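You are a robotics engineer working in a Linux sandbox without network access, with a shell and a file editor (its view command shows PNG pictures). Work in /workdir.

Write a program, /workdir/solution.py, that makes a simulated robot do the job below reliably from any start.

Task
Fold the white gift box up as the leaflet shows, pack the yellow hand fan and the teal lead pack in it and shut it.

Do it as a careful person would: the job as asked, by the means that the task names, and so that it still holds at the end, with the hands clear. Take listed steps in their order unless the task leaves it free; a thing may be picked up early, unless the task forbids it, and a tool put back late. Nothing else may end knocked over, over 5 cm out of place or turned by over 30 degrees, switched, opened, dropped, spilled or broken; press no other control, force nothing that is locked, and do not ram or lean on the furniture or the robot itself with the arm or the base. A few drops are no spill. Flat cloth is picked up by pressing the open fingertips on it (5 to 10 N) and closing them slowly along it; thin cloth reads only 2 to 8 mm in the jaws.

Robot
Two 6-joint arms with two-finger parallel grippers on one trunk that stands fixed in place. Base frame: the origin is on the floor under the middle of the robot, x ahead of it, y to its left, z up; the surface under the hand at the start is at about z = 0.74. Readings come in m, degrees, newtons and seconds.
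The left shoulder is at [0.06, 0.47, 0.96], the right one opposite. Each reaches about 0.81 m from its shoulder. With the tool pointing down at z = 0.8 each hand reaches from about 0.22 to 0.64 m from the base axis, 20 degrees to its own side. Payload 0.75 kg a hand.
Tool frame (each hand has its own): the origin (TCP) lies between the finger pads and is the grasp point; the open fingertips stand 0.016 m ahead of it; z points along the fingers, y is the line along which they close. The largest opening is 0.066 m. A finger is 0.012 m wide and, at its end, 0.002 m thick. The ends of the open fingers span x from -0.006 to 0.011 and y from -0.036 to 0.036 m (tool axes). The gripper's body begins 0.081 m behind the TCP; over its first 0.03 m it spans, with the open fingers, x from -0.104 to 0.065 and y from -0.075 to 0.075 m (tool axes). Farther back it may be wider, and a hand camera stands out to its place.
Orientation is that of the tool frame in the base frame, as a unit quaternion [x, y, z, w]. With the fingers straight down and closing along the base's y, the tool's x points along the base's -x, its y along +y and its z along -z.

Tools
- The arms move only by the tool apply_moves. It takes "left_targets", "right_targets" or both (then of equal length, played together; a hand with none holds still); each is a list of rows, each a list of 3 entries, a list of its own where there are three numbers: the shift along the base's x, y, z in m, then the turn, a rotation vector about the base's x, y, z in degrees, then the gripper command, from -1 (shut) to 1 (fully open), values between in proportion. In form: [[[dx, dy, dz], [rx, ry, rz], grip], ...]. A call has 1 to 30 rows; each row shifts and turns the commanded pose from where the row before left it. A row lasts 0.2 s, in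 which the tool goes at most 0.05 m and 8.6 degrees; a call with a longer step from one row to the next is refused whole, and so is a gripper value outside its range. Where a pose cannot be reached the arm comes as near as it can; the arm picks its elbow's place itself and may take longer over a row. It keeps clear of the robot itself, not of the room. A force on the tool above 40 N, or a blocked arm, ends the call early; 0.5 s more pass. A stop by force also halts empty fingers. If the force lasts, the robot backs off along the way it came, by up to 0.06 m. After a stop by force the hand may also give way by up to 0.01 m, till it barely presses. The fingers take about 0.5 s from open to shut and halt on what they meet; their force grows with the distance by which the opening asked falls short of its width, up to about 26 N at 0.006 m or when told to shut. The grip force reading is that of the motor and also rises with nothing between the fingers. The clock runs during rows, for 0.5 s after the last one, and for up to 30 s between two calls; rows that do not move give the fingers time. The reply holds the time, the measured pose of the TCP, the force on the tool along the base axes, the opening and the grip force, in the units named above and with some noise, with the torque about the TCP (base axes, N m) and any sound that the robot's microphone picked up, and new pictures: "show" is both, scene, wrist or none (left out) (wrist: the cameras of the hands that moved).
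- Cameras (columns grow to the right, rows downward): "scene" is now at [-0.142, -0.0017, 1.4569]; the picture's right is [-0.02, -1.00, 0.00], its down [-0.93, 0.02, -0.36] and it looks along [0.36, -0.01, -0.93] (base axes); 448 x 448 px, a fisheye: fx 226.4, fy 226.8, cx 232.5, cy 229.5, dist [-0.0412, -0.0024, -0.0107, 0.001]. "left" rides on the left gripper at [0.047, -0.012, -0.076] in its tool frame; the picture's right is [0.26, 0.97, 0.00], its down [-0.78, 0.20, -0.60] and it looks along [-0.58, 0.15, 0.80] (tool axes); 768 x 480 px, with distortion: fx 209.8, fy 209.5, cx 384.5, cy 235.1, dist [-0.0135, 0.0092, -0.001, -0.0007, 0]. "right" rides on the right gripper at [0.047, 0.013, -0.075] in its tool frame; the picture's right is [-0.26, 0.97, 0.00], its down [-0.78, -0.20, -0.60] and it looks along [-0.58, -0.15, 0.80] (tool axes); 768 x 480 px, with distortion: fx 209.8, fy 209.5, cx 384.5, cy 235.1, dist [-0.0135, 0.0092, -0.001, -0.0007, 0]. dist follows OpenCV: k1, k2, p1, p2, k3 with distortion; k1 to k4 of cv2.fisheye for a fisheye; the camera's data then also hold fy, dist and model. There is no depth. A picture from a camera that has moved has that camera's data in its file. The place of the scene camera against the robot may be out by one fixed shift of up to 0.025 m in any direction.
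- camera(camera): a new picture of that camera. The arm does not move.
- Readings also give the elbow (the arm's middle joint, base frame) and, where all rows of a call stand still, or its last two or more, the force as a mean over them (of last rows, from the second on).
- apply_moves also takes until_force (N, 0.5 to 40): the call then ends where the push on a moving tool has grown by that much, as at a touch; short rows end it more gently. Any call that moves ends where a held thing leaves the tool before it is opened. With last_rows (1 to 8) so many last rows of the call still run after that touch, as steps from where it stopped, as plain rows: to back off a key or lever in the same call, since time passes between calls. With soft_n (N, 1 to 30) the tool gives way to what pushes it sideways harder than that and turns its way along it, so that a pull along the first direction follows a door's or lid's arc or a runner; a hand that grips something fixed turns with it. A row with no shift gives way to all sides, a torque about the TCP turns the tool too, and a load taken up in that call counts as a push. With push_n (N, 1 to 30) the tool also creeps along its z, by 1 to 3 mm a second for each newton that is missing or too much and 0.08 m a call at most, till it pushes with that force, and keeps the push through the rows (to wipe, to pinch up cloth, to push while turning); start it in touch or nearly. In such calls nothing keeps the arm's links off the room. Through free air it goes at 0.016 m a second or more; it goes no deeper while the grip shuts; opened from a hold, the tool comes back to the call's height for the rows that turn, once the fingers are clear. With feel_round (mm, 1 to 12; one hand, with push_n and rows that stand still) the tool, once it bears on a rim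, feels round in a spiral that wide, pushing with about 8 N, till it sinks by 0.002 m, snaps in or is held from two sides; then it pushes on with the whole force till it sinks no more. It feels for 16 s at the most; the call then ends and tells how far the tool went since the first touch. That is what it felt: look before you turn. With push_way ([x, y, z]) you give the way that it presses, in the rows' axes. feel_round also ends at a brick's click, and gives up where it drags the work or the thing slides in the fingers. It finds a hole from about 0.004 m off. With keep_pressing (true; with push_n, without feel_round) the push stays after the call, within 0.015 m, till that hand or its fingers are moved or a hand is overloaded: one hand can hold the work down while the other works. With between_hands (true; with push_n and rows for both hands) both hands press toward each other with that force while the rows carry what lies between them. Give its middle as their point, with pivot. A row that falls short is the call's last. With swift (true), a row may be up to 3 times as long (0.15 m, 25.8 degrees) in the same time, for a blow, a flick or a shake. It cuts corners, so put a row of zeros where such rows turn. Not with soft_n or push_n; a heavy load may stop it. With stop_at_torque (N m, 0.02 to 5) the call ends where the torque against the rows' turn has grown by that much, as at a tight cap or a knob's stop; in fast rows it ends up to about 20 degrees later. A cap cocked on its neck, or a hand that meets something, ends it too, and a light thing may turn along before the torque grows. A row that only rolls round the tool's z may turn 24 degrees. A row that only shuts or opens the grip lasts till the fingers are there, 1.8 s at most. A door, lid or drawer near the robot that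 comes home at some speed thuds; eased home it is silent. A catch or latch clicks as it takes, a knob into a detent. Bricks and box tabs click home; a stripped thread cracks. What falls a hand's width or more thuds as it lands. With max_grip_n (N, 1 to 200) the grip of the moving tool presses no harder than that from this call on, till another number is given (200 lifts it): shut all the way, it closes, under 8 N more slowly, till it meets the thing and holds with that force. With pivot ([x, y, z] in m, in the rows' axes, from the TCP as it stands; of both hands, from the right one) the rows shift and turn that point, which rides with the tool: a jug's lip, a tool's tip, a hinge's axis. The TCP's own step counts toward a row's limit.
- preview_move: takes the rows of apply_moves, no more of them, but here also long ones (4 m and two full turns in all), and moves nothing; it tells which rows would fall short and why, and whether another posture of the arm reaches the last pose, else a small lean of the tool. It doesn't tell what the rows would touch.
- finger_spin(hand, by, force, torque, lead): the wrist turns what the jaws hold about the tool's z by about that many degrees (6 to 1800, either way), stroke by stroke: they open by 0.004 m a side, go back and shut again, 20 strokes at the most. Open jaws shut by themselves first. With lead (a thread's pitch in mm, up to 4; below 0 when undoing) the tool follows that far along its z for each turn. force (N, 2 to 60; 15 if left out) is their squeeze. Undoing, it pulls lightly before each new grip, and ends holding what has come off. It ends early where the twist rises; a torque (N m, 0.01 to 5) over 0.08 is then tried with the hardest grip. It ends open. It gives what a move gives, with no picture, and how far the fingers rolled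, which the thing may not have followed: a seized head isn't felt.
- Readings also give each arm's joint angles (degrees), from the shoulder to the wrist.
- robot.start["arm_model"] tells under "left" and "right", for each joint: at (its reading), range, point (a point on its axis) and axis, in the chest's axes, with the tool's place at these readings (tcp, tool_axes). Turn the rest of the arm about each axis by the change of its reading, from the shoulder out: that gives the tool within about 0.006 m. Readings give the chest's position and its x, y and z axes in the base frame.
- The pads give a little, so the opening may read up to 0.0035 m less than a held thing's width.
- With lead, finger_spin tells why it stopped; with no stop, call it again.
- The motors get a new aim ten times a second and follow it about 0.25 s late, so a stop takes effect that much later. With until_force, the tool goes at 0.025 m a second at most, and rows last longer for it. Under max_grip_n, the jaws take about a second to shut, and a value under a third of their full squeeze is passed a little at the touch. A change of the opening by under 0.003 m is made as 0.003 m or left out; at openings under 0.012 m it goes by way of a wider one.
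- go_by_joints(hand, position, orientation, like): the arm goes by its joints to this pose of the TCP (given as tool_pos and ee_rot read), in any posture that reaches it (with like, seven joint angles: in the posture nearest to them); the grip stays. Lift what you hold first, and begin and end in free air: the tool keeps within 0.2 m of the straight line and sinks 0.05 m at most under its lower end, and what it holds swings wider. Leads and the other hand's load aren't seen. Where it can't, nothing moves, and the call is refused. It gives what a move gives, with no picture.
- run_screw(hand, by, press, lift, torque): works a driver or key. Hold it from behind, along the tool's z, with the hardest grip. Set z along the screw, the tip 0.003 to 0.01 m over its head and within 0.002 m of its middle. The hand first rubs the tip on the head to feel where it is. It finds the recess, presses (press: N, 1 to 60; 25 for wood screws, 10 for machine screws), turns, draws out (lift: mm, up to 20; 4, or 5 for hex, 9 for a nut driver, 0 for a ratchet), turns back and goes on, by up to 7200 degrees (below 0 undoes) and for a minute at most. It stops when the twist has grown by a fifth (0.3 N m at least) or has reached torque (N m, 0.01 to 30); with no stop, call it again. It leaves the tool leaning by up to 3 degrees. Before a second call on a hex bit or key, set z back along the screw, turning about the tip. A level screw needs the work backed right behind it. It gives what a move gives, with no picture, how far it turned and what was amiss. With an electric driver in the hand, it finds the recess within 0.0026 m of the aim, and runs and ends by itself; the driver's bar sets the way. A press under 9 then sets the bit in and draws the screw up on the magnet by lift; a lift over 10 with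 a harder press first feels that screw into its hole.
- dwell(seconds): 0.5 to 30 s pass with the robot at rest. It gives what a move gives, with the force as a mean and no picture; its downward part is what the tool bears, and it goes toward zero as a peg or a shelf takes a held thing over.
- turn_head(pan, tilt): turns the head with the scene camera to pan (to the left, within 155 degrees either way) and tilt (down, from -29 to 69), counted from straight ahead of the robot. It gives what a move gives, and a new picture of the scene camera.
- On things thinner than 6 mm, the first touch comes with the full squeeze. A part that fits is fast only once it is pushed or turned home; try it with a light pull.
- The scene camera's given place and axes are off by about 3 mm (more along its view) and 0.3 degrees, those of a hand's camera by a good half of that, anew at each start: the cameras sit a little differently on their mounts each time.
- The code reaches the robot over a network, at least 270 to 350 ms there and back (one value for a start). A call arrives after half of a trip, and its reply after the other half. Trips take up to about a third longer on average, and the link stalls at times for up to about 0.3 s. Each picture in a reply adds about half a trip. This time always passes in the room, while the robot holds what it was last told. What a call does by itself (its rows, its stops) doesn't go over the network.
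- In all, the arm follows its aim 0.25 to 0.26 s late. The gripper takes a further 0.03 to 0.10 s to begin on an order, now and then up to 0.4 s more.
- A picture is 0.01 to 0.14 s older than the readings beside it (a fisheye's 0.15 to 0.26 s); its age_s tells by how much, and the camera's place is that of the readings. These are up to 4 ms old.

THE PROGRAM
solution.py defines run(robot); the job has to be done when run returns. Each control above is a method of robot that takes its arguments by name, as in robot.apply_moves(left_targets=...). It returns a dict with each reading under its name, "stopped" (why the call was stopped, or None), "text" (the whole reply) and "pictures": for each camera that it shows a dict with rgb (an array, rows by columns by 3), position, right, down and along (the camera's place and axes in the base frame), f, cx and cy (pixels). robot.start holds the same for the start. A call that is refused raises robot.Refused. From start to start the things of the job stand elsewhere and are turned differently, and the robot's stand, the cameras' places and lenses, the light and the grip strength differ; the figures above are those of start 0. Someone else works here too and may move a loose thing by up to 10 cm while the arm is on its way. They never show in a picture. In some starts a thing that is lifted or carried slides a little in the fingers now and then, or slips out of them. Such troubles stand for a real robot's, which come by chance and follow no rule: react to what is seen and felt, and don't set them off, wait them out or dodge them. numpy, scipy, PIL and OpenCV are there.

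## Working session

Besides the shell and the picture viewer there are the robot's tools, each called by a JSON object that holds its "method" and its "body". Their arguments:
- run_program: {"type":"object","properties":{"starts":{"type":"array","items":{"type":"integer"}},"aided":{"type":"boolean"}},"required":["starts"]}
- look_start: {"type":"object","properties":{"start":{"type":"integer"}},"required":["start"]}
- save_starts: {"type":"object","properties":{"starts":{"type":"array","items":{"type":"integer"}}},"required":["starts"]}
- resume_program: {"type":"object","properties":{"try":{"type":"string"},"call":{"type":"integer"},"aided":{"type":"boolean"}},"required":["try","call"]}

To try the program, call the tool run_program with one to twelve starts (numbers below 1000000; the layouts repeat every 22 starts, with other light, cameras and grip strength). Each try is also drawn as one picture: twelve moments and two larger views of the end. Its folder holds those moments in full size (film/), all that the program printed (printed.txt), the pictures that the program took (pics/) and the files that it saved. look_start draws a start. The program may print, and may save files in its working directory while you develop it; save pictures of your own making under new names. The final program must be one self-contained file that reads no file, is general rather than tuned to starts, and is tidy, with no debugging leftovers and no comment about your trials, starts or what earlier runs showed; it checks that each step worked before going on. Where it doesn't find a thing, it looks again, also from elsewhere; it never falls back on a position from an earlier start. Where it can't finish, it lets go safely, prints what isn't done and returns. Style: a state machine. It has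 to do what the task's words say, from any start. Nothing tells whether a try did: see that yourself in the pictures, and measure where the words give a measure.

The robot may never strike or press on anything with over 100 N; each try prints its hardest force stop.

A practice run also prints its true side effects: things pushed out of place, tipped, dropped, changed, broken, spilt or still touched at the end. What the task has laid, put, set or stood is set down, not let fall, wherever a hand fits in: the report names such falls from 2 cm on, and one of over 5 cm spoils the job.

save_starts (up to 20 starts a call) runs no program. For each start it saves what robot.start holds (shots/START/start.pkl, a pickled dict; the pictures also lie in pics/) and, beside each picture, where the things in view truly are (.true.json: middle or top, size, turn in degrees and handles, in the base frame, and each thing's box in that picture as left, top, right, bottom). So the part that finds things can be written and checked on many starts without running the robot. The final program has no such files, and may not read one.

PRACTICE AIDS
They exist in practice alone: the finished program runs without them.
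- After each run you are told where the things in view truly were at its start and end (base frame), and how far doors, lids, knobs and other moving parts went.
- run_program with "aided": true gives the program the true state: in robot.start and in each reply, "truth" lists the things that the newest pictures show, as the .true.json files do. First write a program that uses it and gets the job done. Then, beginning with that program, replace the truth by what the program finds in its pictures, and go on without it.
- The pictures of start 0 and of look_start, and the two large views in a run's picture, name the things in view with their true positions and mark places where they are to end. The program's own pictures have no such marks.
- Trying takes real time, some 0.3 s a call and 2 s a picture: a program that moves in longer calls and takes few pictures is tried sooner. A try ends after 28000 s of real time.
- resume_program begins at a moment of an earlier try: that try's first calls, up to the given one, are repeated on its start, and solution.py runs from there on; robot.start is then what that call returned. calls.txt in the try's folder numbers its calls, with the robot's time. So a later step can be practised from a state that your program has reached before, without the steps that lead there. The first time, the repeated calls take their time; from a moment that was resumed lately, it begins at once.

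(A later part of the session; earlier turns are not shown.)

{"method": "run_program", "body": {"starts": [44,45,46,47,48,49,50,51,52,53,54,55], "aided": true}}

```text
start 44: the program ran to its end; ended at 803 s after 345 calls; force stops 1, the hardest at 40 N; side effects: none; picture: runs/079_start44/film.png
truly, at the start (base frame, m): white gift box middle [0.365, -0.142, 0.741], turned -119.0 degrees; yellow hand fan middle [0.522, 0.285, 0.774], turned -55.0 degrees; white gift box inside top [0.369, -0.144, 0.742], turned -119.0 degrees; teal lead pack middle [0.352, -0.448, 0.751], turned 29.0 degrees; white gift box left front ear middle [0.356, 0.023, 0.741], turned to -0.0 degrees (shut 90.0, open 0.0); white gift box left outer wall middle [0.442, -0.006, 0.741], turned to -0.0 degrees (shut 90.0, open 0.0); white gift box left wall top middle [0.462, 0.028, 0.741], turned to 0.0 degrees (shut 90.0, open 0.0); white gift box left inner wall middle [0.481, 0.063, 0.741], turned to 0.0 degrees (shut 90.0, open 0.0); white gift box right back ear middle [0.374, -0.308, 0.741], turned to 0.0 degrees (shut 90.0, open 0.0); white gift box right outer wall middle [0.288, -0.278, 0.741], turned to -0.0 degrees (shut 90.0, open 0.0); white gift box front wall middle [0.286, -0.097, 0.741], turned to -0.0 degrees (shut 90.0, open 0.0); white gift box right wall top middle [0.269, -0.313, 0.741], turned to 0.0 degrees (shut 90.0, open 0.0); white gift box right inner wall middle [0.25, -0.347, 0.741], turned to 0.0 degrees (shut 90.0, open 0.0); white gift box back wall middle [0.445, -0.187, 0.741], turned to -0.0 degrees (shut 90.0, open 0.0); white gift box right lid wing middle [0.455, -0.351, 0.741], turned to 0.0 degrees (shut 90.0, open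 0.0); white gift box right front ear middle [0.219, -0.22, 0.741], turned to -0.0 degrees (shut 90.0, open 0.0)
truly, at the end (base frame, m): white gift box middle [0.385, -0.004, 0.741], turned -91.0 degrees; white gift box left wall top middle [0.386, 0.113, 0.816], turned to 88.8 degrees (shut 90.0, open 0.0); white gift box right wall top middle [0.383, -0.12, 0.816], turned to 96.4 degrees (shut 90.0, open 0.0); white gift box left lid wing middle [0.387, 0.106, 0.786], turned to 91.7 degrees (shut 90.0, open 0.0); white gift box left outer wall middle [0.386, 0.115, 0.779], turned to 89.7 degrees (shut 90.0, open 0.0); white gift box left inner wall middle [0.386, 0.11, 0.779], turned to 90.6 degrees (shut 90.0, open 0.0); white gift box right lid wing middle [0.384, -0.112, 0.786], turned to 94.1 degrees (shut 90.0, open 0.0); white gift box right outer wall middle [0.383, -0.122, 0.779], turned to 89.7 degrees (shut 90.0, open 0.0); white gift box right inner wall middle [0.383, -0.117, 0.779], turned to 83.3 degrees (shut 90.0, open 0.0); white gift box lid middle [0.384, -0.004, 0.814], turned to 91.2 degrees (shut 90.0, open 0.0); white gift box back wall middle [0.437, -0.004, 0.779], turned to 91.0 degrees (shut 90.0, open 0.0); white gift box front wall middle [0.331, -0.003, 0.778], turned to 89.3 degrees (shut 90.0, open 0.0); white gift box tuck flap middle [0.333, -0.003, 0.777], turned to 88.4 degrees (shut 90.0, open 0.0)
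truly, parts that move: white gift box left front ear turns from 90 (shut) to 0 (open) degrees: -0 at the start, -74.7 to 161.3 on the way, 89.5 at the end; white gift box left outer wall turns from 90 (shut) to 0 (open) degrees: -0 at the start, -0.4 to 90.3 on the way, 89.7 at the end; white gift box left wall top turns from 90 (shut) to 0 (open) degrees: 0 at the start, -3.5 to 95.3 on the way, 88.8 at the end; white gift box left inner wall turns from 90 (shut) to 0 (open) degrees: 0 at the start, 0 to 106 on the way, 90.6 at the end; white gift box right back ear turns from 90 (shut) to 0 (open) degrees: 0 at the start, -72.2 to 154.3 on the way, 89.5 at the end; white gift box right outer wall turns from 90 (shut) to 0 (open) degrees: -0 at the start, -0 to 90.2 on the way, 89.7 at the end; white gift box front wall turns from 90 (shut) to 0 (open) degrees: -0 at the start, -0 to 163.5 on the way, 89.3 at the end; white gift box right wall top turns from 90 (shut) to 0 (open) degrees: 0 at the start, -4.1 to 96.9 on the way, 96.4 at the end
Done: the box is folded, packed and shut.
n345 real 911 (385, -4, -1.0, 0) lid=91

start 45: the program ran to its end; ended at 829 s after 360 calls; force stops 0; side effects: none; picture: runs/079_start45/film.png
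truly, at the start (base frame, m): white gift box middle [0.305, -0.016, 0.741], turned -121.0 degrees; yellow hand fan middle [0.439, 0.25, 0.774], turned 139.0 degrees; white gift box inside top [0.308, -0.018, 0.742], turned -121.0 degrees; teal lead pack middle [0.325, -0.32, 0.751], turned -145.0 degrees; white gift box left wall top middle [0.405, 0.153, 0.741], turned to -0.0 degrees (shut 90.0, open 0.0); white gift box left outer wall middle [0.385, 0.119, 0.741], turned to 0.0 degrees (shut 90.0, open 0.0); white gift box left inner wall middle [0.425, 0.186, 0.741], turned to -0.0 degrees (shut 90.0, open 0.0); white gift box left front ear middle [0.3, 0.15, 0.741], turned to -0.0 degrees (shut 90.0, open 0.0); white gift box left back ear middle [0.453, 0.059, 0.741], turned to 0.0 degrees (shut 90.0, open 0.0); white gift box right back ear middle [0.31, -0.181, 0.741], turned to 0.0 degrees (shut 90.0, open 0.0); white gift box right lid wing middle [0.39, -0.227, 0.741], turned to 0.0 degrees (shut 90.0, open 0.0); white gift box back wall middle [0.383, -0.062, 0.741], turned to -0.0 degrees (shut 90.0, open 0.0); white gift box right outer wall middle [0.225, -0.15, 0.741], turned to -0.0 degrees (shut 90.0, open 0.0); white gift box right wall top middle [0.205, -0.184, 0.741], turned to 0.0 degrees (shut 90.0, open 0.0); white gift box lid middle [0.46, -0.108, 0.741], turned to -0.0 degrees (shut 90.0, open 0.0); white gift box left lid wing middle [0.531, 0.011, 0.741], turned to 0.0 degrees (shut 90.0, open 0.0)
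truly, at the end (base frame, m): white gift box left wall top middle [0.384, 0.122, 0.816], turned to 87.3 degrees (shut 90.0, open 0.0); white gift box right wall top middle [0.385, -0.11, 0.816], turned to 95.2 degrees (shut 90.0, open 0.0); white gift box left lid wing middle [0.385, 0.115, 0.786], turned to 92.9 degrees (shut 90.0, open 0.0); white gift box left outer wall middle [0.384, 0.125, 0.779], turned to 89.7 degrees (shut 90.0, open 0.0); white gift box right lid wing middle [0.387, -0.102, 0.786], turned to 92.8 degrees (shut 90.0, open 0.0); white gift box left inner wall middle [0.384, 0.12, 0.779], turned to 92.2 degrees (shut 90.0, open 0.0); white gift box right outer wall middle [0.385, -0.112, 0.779], turned to 89.7 degrees (shut 90.0, open 0.0); white gift box right inner wall middle [0.385, -0.107, 0.779], turned to 84.2 degrees (shut 90.0, open 0.0); white gift box lid middle [0.385, 0.006, 0.814], turned to 91.4 degrees (shut 90.0, open 0.0); white gift box back wall middle [0.438, 0.007, 0.779], turned to 90.8 degrees (shut 90.0, open 0.0); white gift box front wall middle [0.331, 0.006, 0.778], turned to 89.4 degrees (shut 90.0, open 0.0); white gift box tuck flap middle [0.333, 0.006, 0.777], turned to 88.2 degrees (shut 90.0, open 0.0); gift box leaflet middle [0.719, -0.095, 0.873], turned -92.0 degrees
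truly, parts that move: white gift box left wall top turns from 90 (shut) to 0 (open) degrees: -0 at the start, -1.8 to 93.8 on the way, 87.3 at the end; white gift box left outer wall turns from 90 (shut) to 0 (open) degrees: 0 at the start, -0.2 to 90.3 on the way, 89.7 at the end; white gift box left inner wall turns from 90 (shut) to 0 (open) degrees: -0 at the start, -0.1 to 108 on the way, 92.2 at the end; white gift box left front ear turns from 90 (shut) to 0 (open) degrees: -0 at the start, -75.2 to 163.4 on the way, 89.5 at the end; white gift box left back ear turns from 90 (shut) to 0 (open) degrees: 0 at the start, -71.9 to 152.9 on the way, 89.5 at the end; white gift box right back ear turns from 90 (shut) to 0 (open) degrees: 0 at the start, -71.9 to 153.2 on the way, 89.5 at the end; white gift box right lid wing turns from 90 (shut) to 0 (open) degrees: 0 at the start, 0 to 172 on the way, 92.8 at the end; white gift box back wall turns from 90 (shut) to 0 (open) degrees: -0 at the start, -0 to 164.7 on the way, 90.8 at the end
Trouble in "press the lid shut": the lid has sprung open.
Done: the box is folded, packed and shut.
n360 real 1004 (385, 6, 0.0, 0) lid=91

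start 46: the program ran to its end; ended at 763 s after 329 calls; force stops 0; side effects: none; picture: runs/079_start46/film.png
truly, at the start (base frame, m): white gift box middle [0.312, 0.018, 0.741], turned -87.0 degrees; yellow hand fan middle [0.448, 0.446, 0.774], turned -15.0 degrees; white gift box inside top [0.316, 0.018, 0.742], turned -87.0 degrees; teal lead pack middle [0.44, -0.285, 0.751], turned -155.0 degrees; white gift box right outer wall middle [0.322, -0.138, 0.741], turned to -0.0 degrees (shut 90.0, open 0.0); white gift box right back ear middle [0.41, -0.116, 0.741], turned to 0.0 degrees (shut 90.0, open 0.0); white gift box left back ear middle [0.393, 0.163, 0.741], turned to 0.0 degrees (shut 90.0, open 0.0); white gift box right wall top middle [0.324, -0.177, 0.741], turned to 0.0 degrees (shut 90.0, open 0.0); white gift box left outer wall middle [0.303, 0.174, 0.741], turned to -0.0 degrees (shut 90.0, open 0.0); white gift box left wall top middle [0.301, 0.214, 0.741], turned to 0.0 degrees (shut 90.0, open 0.0); white gift box back wall middle [0.403, 0.024, 0.741], turned to -0.0 degrees (shut 90.0, open 0.0); white gift box right front ear middle [0.232, -0.127, 0.741], turned to -0.0 degrees (shut 90.0, open 0.0); white gift box left inner wall middle [0.298, 0.253, 0.741], turned to 0.0 degrees (shut 90.0, open 0.0); white gift box left lid wing middle [0.485, 0.167, 0.741], turned to 0.0 degrees (shut 90.0, open 0.0); white gift box right inner wall middle [0.327, -0.217, 0.741], turned to 0.0 degrees (shut 90.0, open 0.0); white gift box front wall middle [0.222, 0.013, 0.741], turned to -0.0 degrees (shut 90.0, open 0.0)
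truly, at the end (base frame, m): white gift box left wall top middle [0.384, 0.124, 0.816], turned to 85.6 degrees (shut 90.0, open 0.0); white gift box right wall top middle [0.382, -0.108, 0.816], turned to 95.8 degrees (shut 90.0, open 0.0); white gift box left lid wing middle [0.385, 0.115, 0.786], turned to 95.5 degrees (shut 90.0, open 0.0); white gift box right lid wing middle [0.383, -0.102, 0.786], turned to 90.2 degrees (shut 90.0, open 0.0); white gift box left outer wall middle [0.384, 0.126, 0.779], turned to 89.7 degrees (shut 90.0, open 0.0); white gift box right outer wall middle [0.382, -0.111, 0.779], turned to 89.7 degrees (shut 90.0, open 0.0); white gift box left inner wall middle [0.384, 0.121, 0.779], turned to 93.8 degrees (shut 90.0, open 0.0); white gift box right inner wall middle [0.382, -0.106, 0.779], turned to 83.7 degrees (shut 90.0, open 0.0); white gift box lid middle [0.383, 0.008, 0.814], turned to 91.4 degrees (shut 90.0, open 0.0); white gift box back wall middle [0.436, 0.007, 0.779], turned to 90.9 degrees (shut 90.0, open 0.0); white gift box front wall middle [0.329, 0.008, 0.778], turned to 89.4 degrees (shut 90.0, open 0.0); white gift box tuck flap middle [0.331, 0.008, 0.777], turned to 88.3 degrees (shut 90.0, open 0.0); gift box leaflet middle [0.762, 0.002, 0.873], turned -92.0 degrees
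truly, parts that move: white gift box right outer wall turns from 90 (shut) to 0 (open) degrees: -0 at the start, -0.2 to 90.3 on the way, 89.7 at the end; white gift box right back ear turns from 90 (shut) to 0 (open) degrees: 0 at the start, -77.1 to 153.4 on the way, 89.5 at the end; white gift box left back ear turns from 90 (shut) to 0 (open) degrees: 0 at the start, -77.1 to 154.6 on the way, 89.5 at the end; white gift box right wall top turns from 90 (shut) to 0 (open) degrees: 0 at the start, -1.7 to 95.9 on the way, 95.8 at the end; white gift box left outer wall turns from 90 (shut) to 0 (open) degrees: -0 at the start, -0.1 to 90.3 on the way, 89.7 at the end; white gift box left wall top turns from 90 (shut) to 0 (open) degrees: 0 at the start, -0.8 to 88.3 on the way, 85.6 at the end; white gift box back wall turns from 90 (shut) to 0 (open) degrees: -0 at the start, -0 to 166.1 on the way, 90.9 at the end; white gift box right front ear turns from 90 (shut) to 0 (open) degrees: -0 at the start, -75.1 to 159.2 on the way, 89.5 at the end
Done: the box is folded, packed and shut.
n329 real 892 (383, 8, 0.0, 0) lid=91

start 47: the program ran to its end; ended at 977 s after 432 calls; force stops 0; side effects: none; picture: runs/079_start47/film.png
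truly, at the start (base frame, m): white gift box middle [0.331, 0.029, 0.741], turned -97.0 degrees; yellow hand fan middle [0.549, 0.343, 0.774], turned 13.0 degrees; white gift box inside top [0.335, 0.029, 0.742], turned -97.0 degrees; teal lead pack middle [0.421, -0.259, 0.751], turned 108.0 degrees; white gift box right outer wall middle [0.311, -0.125, 0.741], turned to -0.0 degrees (shut 90.0, open 0.0); white gift box right wall top middle [0.306, -0.165, 0.741], turned to 0.0 degrees (shut 90.0, open 0.0); white gift box right back ear middle [0.402, -0.121, 0.741], turned to 0.0 degrees (shut 90.0, open 0.0); white gift box right inner wall middle [0.301, -0.204, 0.741], turned to 0.0 degrees (shut 90.0, open 0.0); white gift box right front ear middle [0.225, -0.098, 0.741], turned to -0.0 degrees (shut 90.0, open 0.0); white gift box right lid wing middle [0.493, -0.131, 0.741], turned to 0.0 degrees (shut 90.0, open 0.0); white gift box back wall middle [0.422, 0.018, 0.741], turned to -0.0 degrees (shut 90.0, open 0.0); white gift box front wall middle [0.241, 0.041, 0.741], turned to -0.0 degrees (shut 90.0, open 0.0); white gift box lid middle [0.511, 0.006, 0.741], turned to -0.0 degrees (shut 90.0, open 0.0); white gift box tuck flap middle [0.597, -0.005, 0.741], turned to -0.0 degrees (shut 90.0, open 0.0); white gift box left back ear middle [0.438, 0.156, 0.741], turned to 0.0 degrees (shut 90.0, open 0.0); white gift box left outer wall middle [0.351, 0.184, 0.741], turned to -0.0 degrees (shut 90.0, open 0.0)
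truly, at the end (base frame, m): white gift box left wall top middle [0.389, 0.116, 0.816], turned to 88.1 degrees (shut 90.0, open 0.0); white gift box right wall top middle [0.388, -0.116, 0.816], turned to 88.6 degrees (shut 90.0, open 0.0); white gift box left lid wing middle [0.39, 0.108, 0.786], turned to 93.4 degrees (shut 90.0, open 0.0); white gift box right lid wing middle [0.389, -0.109, 0.786], turned to 92.0 degrees (shut 90.0, open 0.0); white gift box left outer wall middle [0.389, 0.118, 0.779], turned to 89.7 degrees (shut 90.0, open 0.0); white gift box right outer wall middle [0.388, -0.119, 0.779], turned to 89.7 degrees (shut 90.0, open 0.0); white gift box left inner wall middle [0.389, 0.113, 0.779], turned to 91.4 degrees (shut 90.0, open 0.0); white gift box right inner wall middle [0.388, -0.113, 0.779], turned to 90.9 degrees (shut 90.0, open 0.0); white gift box lid middle [0.388, 0.0, 0.814], turned to 91.5 degrees (shut 90.0, open 0.0); white gift box back wall middle [0.441, 0.0, 0.779], turned to 90.8 degrees (shut 90.0, open 0.0); white gift box front wall middle [0.334, 0.0, 0.778], turned to 89.4 degrees (shut 90.0, open 0.0); white gift box tuck flap middle [0.336, 0.0, 0.777], turned to 88.2 degrees (shut 90.0, open 0.0); gift box leaflet middle [0.761, 0.097, 0.873], turned -90.0 degrees; manual carton middle [0.75, -0.4, 0.795], turned -88.0 degrees
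truly, parts that move: white gift box right outer wall turns from 90 (shut) to 0 (open) degrees: -0 at the start, -0 to 90.4 on the way, 89.7 at the end; white gift box right wall top turns from 90 (shut) to 0 (open) degrees: 0 at the start, -3.5 to 97.3 on the way, 88.6 at the end; white gift box right back ear turns from 90 (shut) to 0 (open) degrees: 0 at the start, -77.5 to 152.1 on the way, 89.5 at the end; white gift box right inner wall turns from 90 (shut) to 0 (open) degrees: 0 at the start, 0 to 107.1 on the way, 90.9 at the end; white gift box right front ear turns from 90 (shut) to 0 (open) degrees: -0 at the start, -75.1 to 159.5 on the way, 89.5 at the end; white gift box right lid wing turns from 90 (shut) to 0 (open) degrees: 0 at the start, 0 to 166.3 on the way, 92 at the end; white gift box back wall turns from 90 (shut) to 0 (open) degrees: -0 at the start, -0 to 166.1 on the way, 90.8 at the end; white gift box front wall turns from 90 (shut) to 0 (open) degrees: -0 at the start, -0.6 to 163.6 on the way, 89.4 at the end
Trouble in "fold the back wall": the back fold stands at 6 degrees, not 82.
Trouble in "fold the back wall": the back fold stands at 8 degrees, not 82.
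Trouble in "press the lid shut": the lid has sprung open.
Done: the box is folded, packed and shut.
n432 real 1112 (388, 0, 0.0, 0) lid=92

start 48: the program ran to its end; ended at 731 s after 321 calls; force stops 0; side effects: none; picture: runs/079_start48/film.png
truly, at the start (base frame, m): white gift box middle [0.338, -0.105, 0.741], turned -60.0 degrees; yellow hand fan middle [0.51, 0.328, 0.774], turned 47.0 degrees; white gift box inside top [0.342, -0.103, 0.742], turned -60.0 degrees; teal lead pack middle [0.313, -0.442, 0.751], turned -11.0 degrees; white gift box left back ear middle [0.345, 0.061, 0.741], turned to 0.0 degrees (shut 90.0, open 0.0); white gift box left lid wing middle [0.425, 0.106, 0.741], turned to 0.0 degrees (shut 90.0, open 0.0); white gift box left outer wall middle [0.26, 0.029, 0.741], turned to -0.0 degrees (shut 90.0, open 0.0); white gift box left wall top middle [0.239, 0.064, 0.741], turned to 0.0 degrees (shut 90.0, open 0.0); white gift box back wall middle [0.417, -0.059, 0.741], turned to -0.0 degrees (shut 90.0, open 0.0); white gift box left inner wall middle [0.22, 0.098, 0.741], turned to 0.0 degrees (shut 90.0, open 0.0); white gift box right front ear middle [0.332, -0.271, 0.741], turned to -0.0 degrees (shut 90.0, open 0.0); white gift box lid middle [0.495, -0.014, 0.741], turned to -0.0 degrees (shut 90.0, open 0.0); white gift box right outer wall middle [0.417, -0.24, 0.741], turned to -0.0 degrees (shut 90.0, open 0.0); white gift box right wall top middle [0.437, -0.274, 0.741], turned to 0.0 degrees (shut 90.0, open 0.0); white gift box front wall middle [0.26, -0.151, 0.741], turned to -0.0 degrees (shut 90.0, open 0.0); white gift box right inner wall middle [0.457, -0.308, 0.741], turned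 to 0.0 degrees (shut 90.0, open 0.0)
truly, at the end (base frame, m): white gift box left wall top middle [0.389, 0.109, 0.816], turned to 85.7 degrees (shut 90.0, open 0.0); white gift box right wall top middle [0.387, -0.124, 0.816], turned to 95.3 degrees (shut 90.0, open 0.0); white gift box left lid wing middle [0.39, 0.101, 0.786], turned to 93.3 degrees (shut 90.0, open 0.0); white gift box left outer wall middle [0.389, 0.111, 0.779], turned to 89.7 degrees (shut 90.0, open 0.0); white gift box left inner wall middle [0.389, 0.106, 0.779], turned to 93.7 degrees (shut 90.0, open 0.0); white gift box right lid wing middle [0.388, -0.115, 0.786], turned to 95.8 degrees (shut 90.0, open 0.0); white gift box right outer wall middle [0.387, -0.126, 0.779], turned to 89.7 degrees (shut 90.0, open 0.0); white gift box right inner wall middle [0.387, -0.121, 0.779], turned to 84.5 degrees (shut 90.0, open 0.0); white gift box lid middle [0.388, -0.008, 0.814], turned to 91.5 degrees (shut 90.0, open 0.0); white gift box back wall middle [0.441, -0.008, 0.779], turned to 90.8 degrees (shut 90.0, open 0.0); white gift box front wall middle [0.334, -0.007, 0.778], turned to 89.4 degrees (shut 90.0, open 0.0); white gift box tuck flap middle [0.336, -0.007, 0.777], turned to 88.2 degrees (shut 90.0, open 0.0); gift box leaflet middle [0.767, -0.099, 0.873], turned -91.0 degrees
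truly, parts that move: white gift box left back ear turns from 90 (shut) to 0 (open) degrees: 0 at the start, -72.4 to 150.2 on the way, 89.5 at the end; white gift box left lid wing turns from 90 (shut) to 0 (open) degrees: 0 at the start, 0 to 172 on the way, 93.3 at the end; white gift box left outer wall turns from 90 (shut) to 0 (open) degrees: -0 at the start, -0.3 to 90.3 on the way, 89.7 at the end; white gift box left wall top turns from 90 (shut) to 0 (open) degrees: 0 at the start, -1.7 to 87.9 on the way, 85.7 at the end; white gift box back wall turns from 90 (shut) to 0 (open) degrees: -0 at the start, -0 to 164.7 on the way, 90.8 at the end; white gift box left inner wall turns from 90 (shut) to 0 (open) degrees: 0 at the start, 0 to 108.3 on the way, 93.7 at the end; white gift box right front ear turns from 90 (shut) to 0 (open) degrees: -0 at the start, -75.5 to 161.1 on the way, 89.5 at the end; white gift box lid turns from 90 (shut) to 0 (open) degrees: -0 at the start, -140 to 91.5 on the way, 91.5 at the end
Done: the box is folded, packed and shut.
n321 real 853 (388, -8, 0.0, 0) lid=92

start 49: the program ran to its end; ended at 854 s after 372 calls; force stops 0; side effects: none; picture: runs/079_start49/film.png
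truly, at the start (base frame, m): white gift box middle [0.341, 0.078, 0.741], turned -114.0 degrees; yellow hand fan middle [0.553, 0.484, 0.774], turned 107.0 degrees; white gift box inside top [0.344, 0.076, 0.742], turned -114.0 degrees; teal lead pack middle [0.51, -0.275, 0.751], turned -106.0 degrees; white gift box left inner wall middle [0.436, 0.293, 0.741], turned to 0.0 degrees (shut 90.0, open 0.0); white gift box left wall top middle [0.42, 0.257, 0.741], turned to 0.0 degrees (shut 90.0, open 0.0); white gift box left outer wall middle [0.404, 0.221, 0.741], turned to -0.0 degrees (shut 90.0, open 0.0); white gift box left back ear middle [0.479, 0.17, 0.741], turned to 0.0 degrees (shut 90.0, open 0.0); white gift box left front ear middle [0.315, 0.242, 0.741], turned to -0.0 degrees (shut 90.0, open 0.0); white gift box left lid wing middle [0.562, 0.131, 0.741], turned to 0.0 degrees (shut 90.0, open 0.0); white gift box right outer wall middle [0.278, -0.065, 0.741], turned to -0.0 degrees (shut 90.0, open 0.0); white gift box right wall top middle [0.262, -0.101, 0.741], turned to 0.0 degrees (shut 90.0, open 0.0); white gift box right front ear middle [0.203, -0.014, 0.741], turned to -0.0 degrees (shut 90.0, open 0.0); white gift box right back ear middle [0.366, -0.086, 0.741], turned to 0.0 degrees (shut 90.0, open 0.0); white gift box right inner wall middle [0.246, -0.137, 0.741], turned to 0.0 degrees (shut 90.0, open 0.0); white gift box back wall middle [0.424, 0.041, 0.741], turned to -0.0 degrees (shut 90.0, open 0.0)
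truly, at the end (base frame, m): white gift box middle [0.374, -0.003, 0.741], turned -91.0 degrees; white gift box left wall top middle [0.376, 0.113, 0.816], turned to 87.5 degrees (shut 90.0, open 0.0); white gift box right wall top middle [0.372, -0.119, 0.816], turned to 94.7 degrees (shut 90.0, open 0.0); white gift box left lid wing middle [0.377, 0.105, 0.786], turned to 93.4 degrees (shut 90.0, open 0.0); white gift box left outer wall middle [0.376, 0.116, 0.779], turned to 89.7 degrees (shut 90.0, open 0.0); white gift box right lid wing middle [0.374, -0.111, 0.786], turned to 92.9 degrees (shut 90.0, open 0.0); white gift box left inner wall middle [0.376, 0.111, 0.779], turned to 91.9 degrees (shut 90.0, open 0.0); white gift box right outer wall middle [0.372, -0.121, 0.779], turned to 89.7 degrees (shut 90.0, open 0.0); white gift box right inner wall middle [0.372, -0.117, 0.779], turned to 85.3 degrees (shut 90.0, open 0.0); white gift box lid middle [0.374, -0.003, 0.814], turned to 91.5 degrees (shut 90.0, open 0.0); white gift box back wall middle [0.427, -0.004, 0.779], turned to 90.8 degrees (shut 90.0, open 0.0); white gift box front wall middle [0.32, -0.002, 0.778], turned to 89.4 degrees (shut 90.0, open 0.0); white gift box tuck flap middle [0.322, -0.002, 0.777], turned to 88.2 degrees (shut 90.0, open 0.0); gift box leaflet middle [0.758, 0.031, 0.873], turned -93.0 degrees
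truly, parts that move: white gift box left inner wall turns from 90 (shut) to 0 (open) degrees: 0 at the start, -0.3 to 109.4 on the way, 91.9 at the end; white gift box left wall top turns from 90 (shut) to 0 (open) degrees: 0 at the start, -3.4 to 92.3 on the way, 87.5 at the end; white gift box left outer wall turns from 90 (shut) to 0 (open) degrees: -0 at the start, -0.3 to 90.3 on the way, 89.7 at the end; white gift box left back ear turns from 90 (shut) to 0 (open) degrees: 0 at the start, -70.1 to 152.4 on the way, 89.5 at the end; white gift box left front ear turns from 90 (shut) to 0 (open) degrees: -0 at the start, -74.1 to 164.6 on the way, 89.5 at the end; white gift box left lid wing turns from 90 (shut) to 0 (open) degrees: 0 at the start, 0 to 172 on the way, 93.4 at the end; white gift box right outer wall turns from 90 (shut) to 0 (open) degrees: -0 at the start, -0.1 to 90.3 on the way, 89.7 at the end; white gift box right wall top turns from 90 (shut) to 0 (open) degrees: 0 at the start, -2.8 to 100.7 on the way, 94.7 at the end
Done: the box is folded, packed and shut.
n372 real 1022 (374, -3, -1.0, 0) lid=92

start 50: the program ran to its end; ended at 805 s after 355 calls; force stops 1, the hardest at 40 N; side effects: none; picture: runs/079_start50/film.png
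truly, at the start (base frame, m): white gift box middle [0.259, 0.034, 0.741], turned -104.0 degrees; yellow hand fan middle [0.428, 0.422, 0.774], turned 74.0 degrees; white gift box inside top [0.263, 0.033, 0.742], turned -104.0 degrees; teal lead pack middle [0.42, -0.283, 0.751], turned 80.0 degrees; white gift box left inner wall middle [0.315, 0.262, 0.741], turned to 0.0 degrees (shut 90.0, open 0.0); white gift box left lid wing middle [0.468, 0.126, 0.741], turned to 0.0 degrees (shut 90.0, open 0.0); white gift box left back ear middle [0.379, 0.149, 0.741], turned to 0.0 degrees (shut 90.0, open 0.0); white gift box left wall top middle [0.305, 0.224, 0.741], turned to 0.0 degrees (shut 90.0, open 0.0); white gift box left outer wall middle [0.296, 0.186, 0.741], turned to -0.0 degrees (shut 90.0, open 0.0); white gift box right back ear middle [0.313, -0.123, 0.741], turned to 0.0 degrees (shut 90.0, open 0.0); white gift box back wall middle [0.348, 0.012, 0.741], turned to -0.0 degrees (shut 90.0, open 0.0); white gift box right outer wall middle [0.222, -0.118, 0.741], turned to -0.0 degrees (shut 90.0, open 0.0); white gift box right wall top middle [0.213, -0.156, 0.741], turned to 0.0 degrees (shut 90.0, open 0.0); white gift box right lid wing middle [0.402, -0.143, 0.741], turned to 0.0 degrees (shut 90.0, open 0.0); white gift box right front ear middle [0.139, -0.081, 0.741], turned to -0.0 degrees (shut 90.0, open 0.0); white gift box lid middle [0.435, -0.009, 0.741], turned to -0.0 degrees (shut 90.0, open 0.0)
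truly, at the end (base frame, m): white gift box right wall top middle [0.389, -0.115, 0.816], turned to 94.2 degrees (shut 90.0, open 0.0); white gift box left wall top middle [0.385, 0.118, 0.816], turned to 87.0 degrees (shut 90.0, open 0.0); white gift box left lid wing middle [0.386, 0.11, 0.786], turned to 92.8 degrees (shut 90.0, open 0.0); white gift box right lid wing middle [0.39, -0.106, 0.786], turned to 94.9 degrees (shut 90.0, open 0.0); white gift box left outer wall middle [0.385, 0.12, 0.779], turned to 89.7 degrees (shut 90.0, open 0.0); white gift box right outer wall middle [0.389, -0.117, 0.779], turned to 89.7 degrees (shut 90.0, open 0.0); white gift box left inner wall middle [0.385, 0.115, 0.779], turned to 92.4 degrees (shut 90.0, open 0.0); white gift box right inner wall middle [0.389, -0.112, 0.779], turned to 85.9 degrees (shut 90.0, open 0.0); white gift box lid middle [0.387, 0.001, 0.814], turned to 91.4 degrees (shut 90.0, open 0.0); white gift box back wall middle [0.44, 0.002, 0.779], turned to 90.8 degrees (shut 90.0, open 0.0); white gift box front wall middle [0.333, 0.001, 0.778], turned to 89.4 degrees (shut 90.0, open 0.0); white gift box tuck flap middle [0.335, 0.001, 0.777], turned to 88.2 degrees (shut 90.0, open 0.0); gift box leaflet middle [0.714, 0.03, 0.873], turned -88.0 degrees; manual carton middle [0.7, -0.45, 0.795], turned -88.0 degrees
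truly, parts that move: white gift box left inner wall turns from 90 (shut) to 0 (open) degrees: 0 at the start, 0 to 108.4 on the way, 92.4 at the end; white gift box left lid wing turns from 90 (shut) to 0 (open) degrees: 0 at the start, 0 to 172 on the way, 92.8 at the end; white gift box left back ear turns from 90 (shut) to 0 (open) degrees: 0 at the start, -73.9 to 151.4 on the way, 89.5 at the end; white gift box left wall top turns from 90 (shut) to 0 (open) degrees: 0 at the start, -1.8 to 92.7 on the way, 87 at the end; white gift box left outer wall turns from 90 (shut) to 0 (open) degrees: -0 at the start, -0.2 to 90.3 on the way, 89.7 at the end; white gift box right back ear turns from 90 (shut) to 0 (open) degrees: 0 at the start, -73.9 to 155.5 on the way, 89.5 at the end; white gift box back wall turns from 90 (shut) to 0 (open) degrees: -0 at the start, -0 to 165.1 on the way, 90.8 at the end; white gift box right outer wall turns from 90 (shut) to 0 (open) degrees: -0 at the start, -0 to 90.3 on the way, 89.7 at the end
Done: the box is folded, packed and shut.
n355 real 940 (387, 1, 1.0, 0) lid=91

start 51: the program ran to its end; ended at 807 s after 351 calls; force stops 0; side effects: none; picture: runs/079_start51/film.png
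truly, at the start (base frame, m): white gift box middle [0.337, 0.009, 0.741], turned -99.0 degrees; yellow hand fan middle [0.54, 0.305, 0.774], turned -92.0 degrees; white gift box inside top [0.341, 0.009, 0.742], turned -99.0 degrees; teal lead pack middle [0.391, -0.346, 0.751], turned -88.0 degrees; white gift box left wall top middle [0.367, 0.203, 0.741], turned to 0.0 degrees (shut 90.0, open 0.0); white gift box left inner wall middle [0.373, 0.242, 0.741], turned to 0.0 degrees (shut 90.0, open 0.0); white gift box left outer wall middle [0.361, 0.164, 0.741], turned to -0.0 degrees (shut 90.0, open 0.0); white gift box left back ear middle [0.446, 0.134, 0.741], turned to 0.0 degrees (shut 90.0, open 0.0); white gift box right outer wall middle [0.313, -0.145, 0.741], turned to -0.0 degrees (shut 90.0, open 0.0); white gift box right wall top middle [0.307, -0.184, 0.741], turned to 0.0 degrees (shut 90.0, open 0.0); white gift box left front ear middle [0.27, 0.161, 0.741], turned to -0.0 degrees (shut 90.0, open 0.0); white gift box right back ear middle [0.404, -0.142, 0.741], turned to 0.0 degrees (shut 90.0, open 0.0); white gift box right front ear middle [0.227, -0.115, 0.741], turned to -0.0 degrees (shut 90.0, open 0.0); white gift box right inner wall middle [0.301, -0.223, 0.741], turned to 0.0 degrees (shut 90.0, open 0.0); white gift box left lid wing middle [0.537, 0.119, 0.741], turned to 0.0 degrees (shut 90.0, open 0.0); white gift box back wall middle [0.427, -0.005, 0.741], turned to -0.0 degrees (shut 90.0, open 0.0)
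truly, at the end (base frame, m): white gift box right wall top middle [0.383, -0.117, 0.816], turned to 93.3 degrees (shut 90.0, open 0.0); white gift box left wall top middle [0.389, 0.116, 0.816], turned to 87.8 degrees (shut 90.0, open 0.0); white gift box left lid wing middle [0.39, 0.11, 0.786], turned to 89.3 degrees (shut 90.0, open 0.0); white gift box right lid wing middle [0.384, -0.108, 0.786], turned to 94.9 degrees (shut 90.0, open 0.0); white gift box left outer wall middle [0.389, 0.118, 0.779], turned to 89.7 degrees (shut 90.0, open 0.0); white gift box right outer wall middle [0.383, -0.119, 0.779], turned to 89.7 degrees (shut 90.0, open 0.0); white gift box left inner wall middle [0.389, 0.113, 0.779], turned to 91.6 degrees (shut 90.0, open 0.0); white gift box right inner wall middle [0.383, -0.114, 0.779], turned to 86.3 degrees (shut 90.0, open 0.0); white gift box lid middle [0.386, 0.0, 0.814], turned to 91.4 degrees (shut 90.0, open 0.0); white gift box back wall middle [0.439, -0.002, 0.779], turned to 90.9 degrees (shut 90.0, open 0.0); white gift box front wall middle [0.332, 0.001, 0.778], turned to 89.4 degrees (shut 90.0, open 0.0); white gift box tuck flap middle [0.334, 0.001, 0.777], turned to 88.3 degrees (shut 90.0, open 0.0); gift box leaflet middle [0.76, -0.001, 0.873], turned -86.0 degrees
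truly, parts that move: white gift box left wall top turns from 90 (shut) to 0 (open) degrees: 0 at the start, -1.7 to 93.2 on the way, 87.8 at the end; white gift box left inner wall turns from 90 (shut) to 0 (open) degrees: 0 at the start, 0 to 96 on the way, 91.6 at the end; white gift box left outer wall turns from 90 (shut) to 0 (open) degrees: -0 at the start, -0.3 to 90.3 on the way, 89.7 at the end; white gift box left back ear turns from 90 (shut) to 0 (open) degrees: 0 at the start, -73.7 to 156.3 on the way, 89.5 at the end; white gift box right outer wall turns from 90 (shut) to 0 (open) degrees: -0 at the start, -0.1 to 90.3 on the way, 89.7 at the end; white gift box right wall top turns from 90 (shut) to 0 (open) degrees: 0 at the start, -3.7 to 97.4 on the way, 93.3 at the end; white gift box left front ear turns from 90 (shut) to 0 (open) degrees: -0 at the start, -75.3 to 159.7 on the way, 89.5 at the end; white gift box right back ear turns from 90 (shut) to 0 (open) degrees: 0 at the start, -73.7 to 153 on the way, 89.5 at the end
Done: the box is folded, packed and shut.
n351 real 933 (386, 0, -2.0, 0) lid=91

start 52: the program ran to its end; ended at 749 s after 329 calls; force stops 0; side effects: none; picture: runs/079_start52/film.png
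truly, at the start (base frame, m): white gift box middle [0.296, -0.035, 0.741], turned -106.0 degrees; yellow hand fan middle [0.389, 0.4, 0.774], turned 90.0 degrees; white gift box inside top [0.3, -0.036, 0.742], turned -106.0 degrees; teal lead pack middle [0.542, -0.295, 0.751], turned -152.0 degrees; white gift box right back ear middle [0.343, -0.194, 0.741], turned to 0.0 degrees (shut 90.0, open 0.0); white gift box right outer wall middle [0.253, -0.185, 0.741], turned to -0.0 degrees (shut 90.0, open 0.0); white gift box left wall top middle [0.351, 0.153, 0.741], turned to 0.0 degrees (shut 90.0, open 0.0); white gift box left outer wall middle [0.34, 0.115, 0.741], turned to -0.0 degrees (shut 90.0, open 0.0); white gift box left inner wall middle [0.362, 0.19, 0.741], turned to 0.0 degrees (shut 90.0, open 0.0); white gift box back wall middle [0.384, -0.061, 0.741], turned to -0.0 degrees (shut 90.0, open 0.0); white gift box right wall top middle [0.242, -0.223, 0.741], turned to 0.0 degrees (shut 90.0, open 0.0); white gift box left front ear middle [0.249, 0.124, 0.741], turned to -0.0 degrees (shut 90.0, open 0.0); white gift box right lid wing middle [0.432, -0.218, 0.741], turned to 0.0 degrees (shut 90.0, open 0.0); white gift box right inner wall middle [0.231, -0.261, 0.741], turned to 0.0 degrees (shut 90.0, open 0.0); white gift box right front ear middle [0.172, -0.145, 0.741], turned to -0.0 degrees (shut 90.0, open 0.0); white gift box left back ear middle [0.421, 0.074, 0.741], turned to 0.0 degrees (shut 90.0, open 0.0)
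truly, at the end (base frame, m): white gift box right wall top middle [0.375, -0.123, 0.816], turned to 94.1 degrees (shut 90.0, open 0.0); white gift box left wall top middle [0.377, 0.109, 0.816], turned to 86.2 degrees (shut 90.0, open 0.0); white gift box left lid wing middle [0.378, 0.103, 0.786], turned to 89.5 degrees (shut 90.0, open 0.0); white gift box right lid wing middle [0.377, -0.114, 0.786], turned to 95.3 degrees (shut 90.0, open 0.0); white gift box right outer wall middle [0.375, -0.126, 0.779], turned to 89.7 degrees (shut 90.0, open 0.0); white gift box left outer wall middle [0.377, 0.112, 0.779], turned to 89.7 degrees (shut 90.0, open 0.0); white gift box right inner wall middle [0.375, -0.121, 0.779], turned to 85.7 degrees (shut 90.0, open 0.0); white gift box left inner wall middle [0.377, 0.106, 0.779], turned to 93.2 degrees (shut 90.0, open 0.0); white gift box lid middle [0.376, -0.007, 0.814], turned to 91.5 degrees (shut 90.0, open 0.0); white gift box back wall middle [0.429, -0.007, 0.779], turned to 90.8 degrees (shut 90.0, open 0.0); white gift box front wall middle [0.322, -0.007, 0.778], turned to 89.4 degrees (shut 90.0, open 0.0); white gift box tuck flap middle [0.324, -0.007, 0.777], turned to 88.2 degrees (shut 90.0, open 0.0); gift box leaflet middle [0.757, 0.024, 0.873], turned -91.0 degrees
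truly, parts that move: white gift box right back ear turns from 90 (shut) to 0 (open) degrees: 0 at the start, -79.6 to 153.6 on the way, 89.5 at the end; white gift box right outer wall turns from 90 (shut) to 0 (open) degrees: -0 at the start, -0.1 to 90.3 on the way, 89.7 at the end; white gift box left wall top turns from 90 (shut) to 0 (open) degrees: 0 at the start, -3.3 to 89.7 on the way, 86.2 at the end; white gift box left outer wall turns from 90 (shut) to 0 (open) degrees: -0 at the start, -0.5 to 90.3 on the way, 89.7 at the end; white gift box left inner wall turns from 90 (shut) to 0 (open) degrees: 0 at the start, 0 to 110.2 on the way, 93.2 at the end; white gift box back wall turns from 90 (shut) to 0 (open) degrees: -0 at the start, -0 to 167 on the way, 90.8 at the end; white gift box right wall top turns from 90 (shut) to 0 (open) degrees: 0 at the start, -1.8 to 94.5 on the way, 94.1 at the end; white gift box left front ear turns from 90 (shut) to 0 (open) degrees: -0 at the start, -73.9 to 164.2 on the way, 89.5 at the end
Done: the box is folded, packed and shut.
n329 real 898 (376, -7, 0.0, 0) lid=92

start 53: the program ran to its end; ended at 804 s after 345 calls; force stops 0; side effects: none; picture: runs/079_start53/film.png
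truly, at the start (base frame, m): white gift box middle [0.299, -0.058, 0.741], turned -105.0 degrees; yellow hand fan middle [0.451, 0.248, 0.774], turned -67.0 degrees; white gift box inside top [0.303, -0.059, 0.742], turned -105.0 degrees; teal lead pack middle [0.295, -0.485, 0.751], turned -116.0 degrees; white gift box left outer wall middle [0.339, 0.093, 0.741], turned to -0.0 degrees (shut 90.0, open 0.0); white gift box left wall top middle [0.349, 0.132, 0.741], turned to 0.0 degrees (shut 90.0, open 0.0); white gift box right lid wing middle [0.439, -0.237, 0.741], turned to 0.0 degrees (shut 90.0, open 0.0); white gift box left inner wall middle [0.359, 0.17, 0.741], turned to 0.0 degrees (shut 90.0, open 0.0); white gift box left back ear middle [0.421, 0.055, 0.741], turned to 0.0 degrees (shut 90.0, open 0.0); white gift box right back ear middle [0.35, -0.216, 0.741], turned to 0.0 degrees (shut 90.0, open 0.0); white gift box left front ear middle [0.249, 0.1, 0.741], turned to -0.0 degrees (shut 90.0, open 0.0); white gift box right inner wall middle [0.24, -0.285, 0.741], turned to 0.0 degrees (shut 90.0, open 0.0); white gift box right wall top middle [0.25, -0.247, 0.741], turned to 0.0 degrees (shut 90.0, open 0.0); white gift box right outer wall middle [0.26, -0.209, 0.741], turned to -0.0 degrees (shut 90.0, open 0.0); white gift box left lid wing middle [0.509, 0.03, 0.741], turned to 0.0 degrees (shut 90.0, open 0.0); white gift box back wall middle [0.388, -0.081, 0.741], turned to -0.0 degrees (shut 90.0, open 0.0)
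truly, at the end (base frame, m): white gift box middle [0.385, 0.001, 0.741], turned -92.0 degrees; white gift box left wall top middle [0.389, 0.117, 0.816], turned to 88.7 degrees (shut 90.0, open 0.0); white gift box right wall top middle [0.382, -0.115, 0.816], turned to 93.3 degrees (shut 90.0, open 0.0); white gift box left lid wing middle [0.39, 0.11, 0.786], turned to 90.6 degrees (shut 90.0, open 0.0); white gift box left outer wall middle [0.389, 0.119, 0.779], turned to 89.7 degrees (shut 90.0, open 0.0); white gift box left inner wall middle [0.389, 0.114, 0.779], turned to 90.7 degrees (shut 90.0, open 0.0); white gift box right lid wing middle [0.383, -0.107, 0.786], turned to 94.7 degrees (shut 90.0, open 0.0); white gift box right outer wall middle [0.382, -0.118, 0.779], turned to 89.7 degrees (shut 90.0, open 0.0); white gift box right inner wall middle [0.382, -0.113, 0.779], turned to 86.3 degrees (shut 90.0, open 0.0); white gift box lid middle [0.385, 0.001, 0.814], turned to 91.5 degrees (shut 90.0, open 0.0); white gift box back wall middle [0.438, -0.001, 0.779], turned to 90.8 degrees (shut 90.0, open 0.0); white gift box front wall middle [0.331, 0.002, 0.778], turned to 89.4 degrees (shut 90.0, open 0.0); white gift box tuck flap middle [0.334, 0.002, 0.777], turned to 88.2 degrees (shut 90.0, open 0.0); gift box leaflet middle [0.717, -0.17, 0.873], turned -90.0 degrees
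truly, parts that move: white gift box left outer wall turns from 90 (shut) to 0 (open) degrees: -0 at the start, -0.2 to 90 on the way, 89.7 at the end; white gift box left wall top turns from 90 (shut) to 0 (open) degrees: 0 at the start, -3.3 to 99.2 on the way, 88.7 at the end; white gift box right lid wing turns from 90 (shut) to 0 (open) degrees: 0 at the start, 0 to 172 on the way, 94.7 at the end; white gift box left inner wall turns from 90 (shut) to 0 (open) degrees: 0 at the start, -0.3 to 110.7 on the way, 90.7 at the end; white gift box left back ear turns from 90 (shut) to 0 (open) degrees: 0 at the start, -70.1 to 152.6 on the way, 89.5 at the end; white gift box right back ear turns from 90 (shut) to 0 (open) degrees: 0 at the start, -70.2 to 155.3 on the way, 89.5 at the end; white gift box left front ear turns from 90 (shut) to 0 (open) degrees: -0 at the start, -72.3 to 165 on the way, 89.5 at the end; white gift box right inner wall turns from 90 (shut) to 0 (open) degrees: 0 at the start, 0 to 105.2 on the way, 86.3 at the end
Done: the box is folded, packed and shut.
n345 real 977 (385, 1, -2.0, 0) lid=92

start 54: the program ran to its end; ended at 798 s after 352 calls; force stops 0; side effects: none; picture: runs/079_start54/film.png
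truly, at the start (base frame, m): white gift box middle [0.323, 0.002, 0.741], turned -120.0 degrees; yellow hand fan middle [0.338, 0.397, 0.774], turned 154.0 degrees; white gift box inside top [0.327, 0.0, 0.742], turned -120.0 degrees; teal lead pack middle [0.364, -0.353, 0.751], turned -33.0 degrees; white gift box left wall top middle [0.422, 0.171, 0.741], turned to 0.0 degrees (shut 90.0, open 0.0); white gift box right back ear middle [0.329, -0.163, 0.741], turned to 0.0 degrees (shut 90.0, open 0.0); white gift box left front ear middle [0.317, 0.168, 0.741], turned to -0.0 degrees (shut 90.0, open 0.0); white gift box left outer wall middle [0.402, 0.137, 0.741], turned to -0.0 degrees (shut 90.0, open 0.0); white gift box left inner wall middle [0.442, 0.205, 0.741], turned to 0.0 degrees (shut 90.0, open 0.0); white gift box right outer wall middle [0.244, -0.132, 0.741], turned to -0.0 degrees (shut 90.0, open 0.0); white gift box right lid wing middle [0.409, -0.209, 0.741], turned to 0.0 degrees (shut 90.0, open 0.0); white gift box right wall top middle [0.224, -0.167, 0.741], turned to 0.0 degrees (shut 90.0, open 0.0); white gift box back wall middle [0.402, -0.044, 0.741], turned to -0.0 degrees (shut 90.0, open 0.0); white gift box right inner wall middle [0.204, -0.201, 0.741], turned to 0.0 degrees (shut 90.0, open 0.0); white gift box left back ear middle [0.471, 0.078, 0.741], turned to 0.0 degrees (shut 90.0, open 0.0); white gift box lid middle [0.479, -0.089, 0.741], turned to -0.0 degrees (shut 90.0, open 0.0)
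truly, at the end (base frame, m): white gift box left wall top middle [0.394, 0.108, 0.816], turned to 87.6 degrees (shut 90.0, open 0.0); white gift box right wall top middle [0.393, -0.124, 0.816], turned to 94.7 degrees (shut 90.0, open 0.0); white gift box left lid wing middle [0.395, 0.101, 0.786], turned to 90.5 degrees (shut 90.0, open 0.0); white gift box left outer wall middle [0.394, 0.11, 0.779], turned to 89.7 degrees (shut 90.0, open 0.0); white gift box right lid wing middle [0.394, -0.115, 0.786], turned to 95.8 degrees (shut 90.0, open 0.0); white gift box right outer wall middle [0.393, -0.127, 0.779], turned to 89.7 degrees (shut 90.0, open 0.0); white gift box left inner wall middle [0.394, 0.105, 0.779], turned to 91.9 degrees (shut 90.0, open 0.0); white gift box right inner wall middle [0.393, -0.122, 0.779], turned to 85.3 degrees (shut 90.0, open 0.0); white gift box lid middle [0.393, -0.008, 0.814], turned to 91.5 degrees (shut 90.0, open 0.0); white gift box back wall middle [0.446, -0.009, 0.779], turned to 90.8 degrees (shut 90.0, open 0.0); white gift box front wall middle [0.339, -0.008, 0.778], turned to 89.4 degrees (shut 90.0, open 0.0); white gift box tuck flap middle [0.342, -0.008, 0.777], turned to 88.2 degrees (shut 90.0, open 0.0); gift box leaflet middle [0.765, 0.024, 0.873], turned -90.0 degrees
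truly, parts that move: white gift box left wall top turns from 90 (shut) to 0 (open) degrees: 0 at the start, -3.8 to 95.7 on the way, 87.6 at the end; white gift box right back ear turns from 90 (shut) to 0 (open) degrees: 0 at the start, -69.5 to 154.4 on the way, 89.5 at the end; white gift box left front ear turns from 90 (shut) to 0 (open) degrees: -0 at the start, -74 to 160.6 on the way, 89.5 at the end; white gift box left outer wall turns from 90 (shut) to 0 (open) degrees: -0 at the start, -0.2 to 89.9 on the way, 89.7 at the end; white gift box left inner wall turns from 90 (shut) to 0 (open) degrees: 0 at the start, -0.3 to 107.7 on the way, 91.9 at the end; white gift box right outer wall turns from 90 (shut) to 0 (open) degrees: -0 at the start, -0 to 90.3 on the way, 89.7 at the end; white gift box right lid wing turns from 90 (shut) to 0 (open) degrees: 0 at the start, 0 to 172 on the way, 95.8 at the end; white gift box right wall top turns from 90 (shut) to 0 (open) degrees: 0 at the start, 0 to 102.9 on the way, 94.7 at the end
Done: the box is folded, packed and shut.
n352 real 916 (393, -8, 0.0, 0) lid=92

start 55: the program ran to its end; ended at 742 s after 324 calls; force stops 0; side effects: none; picture: runs/079_start55/film.png
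truly, at the start (base frame, m): white gift box middle [0.291, 0.08, 0.741], turned -77.0 degrees; yellow hand fan middle [0.433, 0.377, 0.774], turned 113.0 degrees; white gift box inside top [0.295, 0.081, 0.742], turned -77.0 degrees; teal lead pack middle [0.486, -0.211, 0.751], turned 34.0 degrees; white gift box left lid wing middle [0.435, 0.256, 0.741], turned to 0.0 degrees (shut 90.0, open 0.0); white gift box right outer wall middle [0.327, -0.072, 0.741], turned to -0.0 degrees (shut 90.0, open 0.0); white gift box right wall top middle [0.336, -0.111, 0.741], turned to 0.0 degrees (shut 90.0, open 0.0); white gift box left back ear middle [0.346, 0.236, 0.741], turned to 0.0 degrees (shut 90.0, open 0.0); white gift box right back ear middle [0.41, -0.036, 0.741], turned to 0.0 degrees (shut 90.0, open 0.0); white gift box right inner wall middle [0.345, -0.149, 0.741], turned to 0.0 degrees (shut 90.0, open 0.0); white gift box right front ear middle [0.236, -0.077, 0.741], turned to -0.0 degrees (shut 90.0, open 0.0); white gift box lid middle [0.467, 0.121, 0.741], turned to -0.0 degrees (shut 90.0, open 0.0); white gift box back wall middle [0.38, 0.101, 0.741], turned to -0.0 degrees (shut 90.0, open 0.0); white gift box tuck flap middle [0.551, 0.141, 0.741], turned to -0.0 degrees (shut 90.0, open 0.0); white gift box right lid wing middle [0.499, -0.013, 0.741], turned to 0.0 degrees (shut 90.0, open 0.0); white gift box left outer wall middle [0.255, 0.232, 0.741], turned to -0.0 degrees (shut 90.0, open 0.0)
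truly, at the end (base frame, m): white gift box middle [0.391, 0.007, 0.741], turned -91.0 degrees; white gift box left wall top middle [0.393, 0.123, 0.816], turned to 87.0 degrees (shut 90.0, open 0.0); white gift box right wall top middle [0.388, -0.109, 0.816], turned to 93.0 degrees (shut 90.0, open 0.0); white gift box left lid wing middle [0.394, 0.114, 0.786], turned to 95.8 degrees (shut 90.0, open 0.0); white gift box left outer wall middle [0.393, 0.125, 0.779], turned to 89.7 degrees (shut 90.0, open 0.0); white gift box right lid wing middle [0.39, -0.104, 0.786], turned to 89.3 degrees (shut 90.0, open 0.0); white gift box left inner wall middle [0.393, 0.12, 0.779], turned to 92.5 degrees (shut 90.0, open 0.0); white gift box right outer wall middle [0.388, -0.112, 0.779], turned to 89.7 degrees (shut 90.0, open 0.0); white gift box right inner wall middle [0.388, -0.107, 0.779], turned to 86.4 degrees (shut 90.0, open 0.0); white gift box lid middle [0.391, 0.007, 0.814], turned to 91.5 degrees (shut 90.0, open 0.0); white gift box back wall middle [0.444, 0.006, 0.779], turned to 90.8 degrees (shut 90.0, open 0.0); white gift box front wall middle [0.337, 0.008, 0.778], turned to 89.4 degrees (shut 90.0, open 0.0); white gift box tuck flap middle [0.339, 0.008, 0.777], turned to 88.2 degrees (shut 90.0, open 0.0); gift box leaflet middle [0.712, 0.063, 0.873], turned -92.0 degrees; manual carton middle [0.7, -0.45, 0.795], turned -88.0 degrees
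truly, parts that move: white gift box left lid wing turns from 90 (shut) to 0 (open) degrees: 0 at the start, 0 to 172 on the way, 95.8 at the end; white gift box right outer wall turns from 90 (shut) to 0 (open) degrees: -0 at the start, -0.6 to 90.3 on the way, 89.7 at the end; white gift box right wall top turns from 90 (shut) to 0 (open) degrees: 0 at the start, -1.5 to 93.8 on the way, 93 at the end; white gift box left back ear turns from 90 (shut) to 0 (open) degrees: 0 at the start, -72.8 to 152.1 on the way, 89.5 at the end; white gift box right back ear turns from 90 (shut) to 0 (open) degrees: 0 at the start, -72.8 to 155.1 on the way, 89.5 at the end; white gift box right inner wall turns from 90 (shut) to 0 (open) degrees: 0 at the start, 0 to 106.5 on the way, 86.4 at the end; white gift box right front ear turns from 90 (shut) to 0 (open) degrees: -0 at the start, -75.2 to 157.9 on the way, 89.5 at the end; white gift box lid turns from 90 (shut) to 0 (open) degrees: -0 at the start, -140 to 91.5 on the way, 91.5 at the end
Done: the box is folded, packed and shut.
n324 real 865 (391, 7, -1.0, 0) lid=92
```

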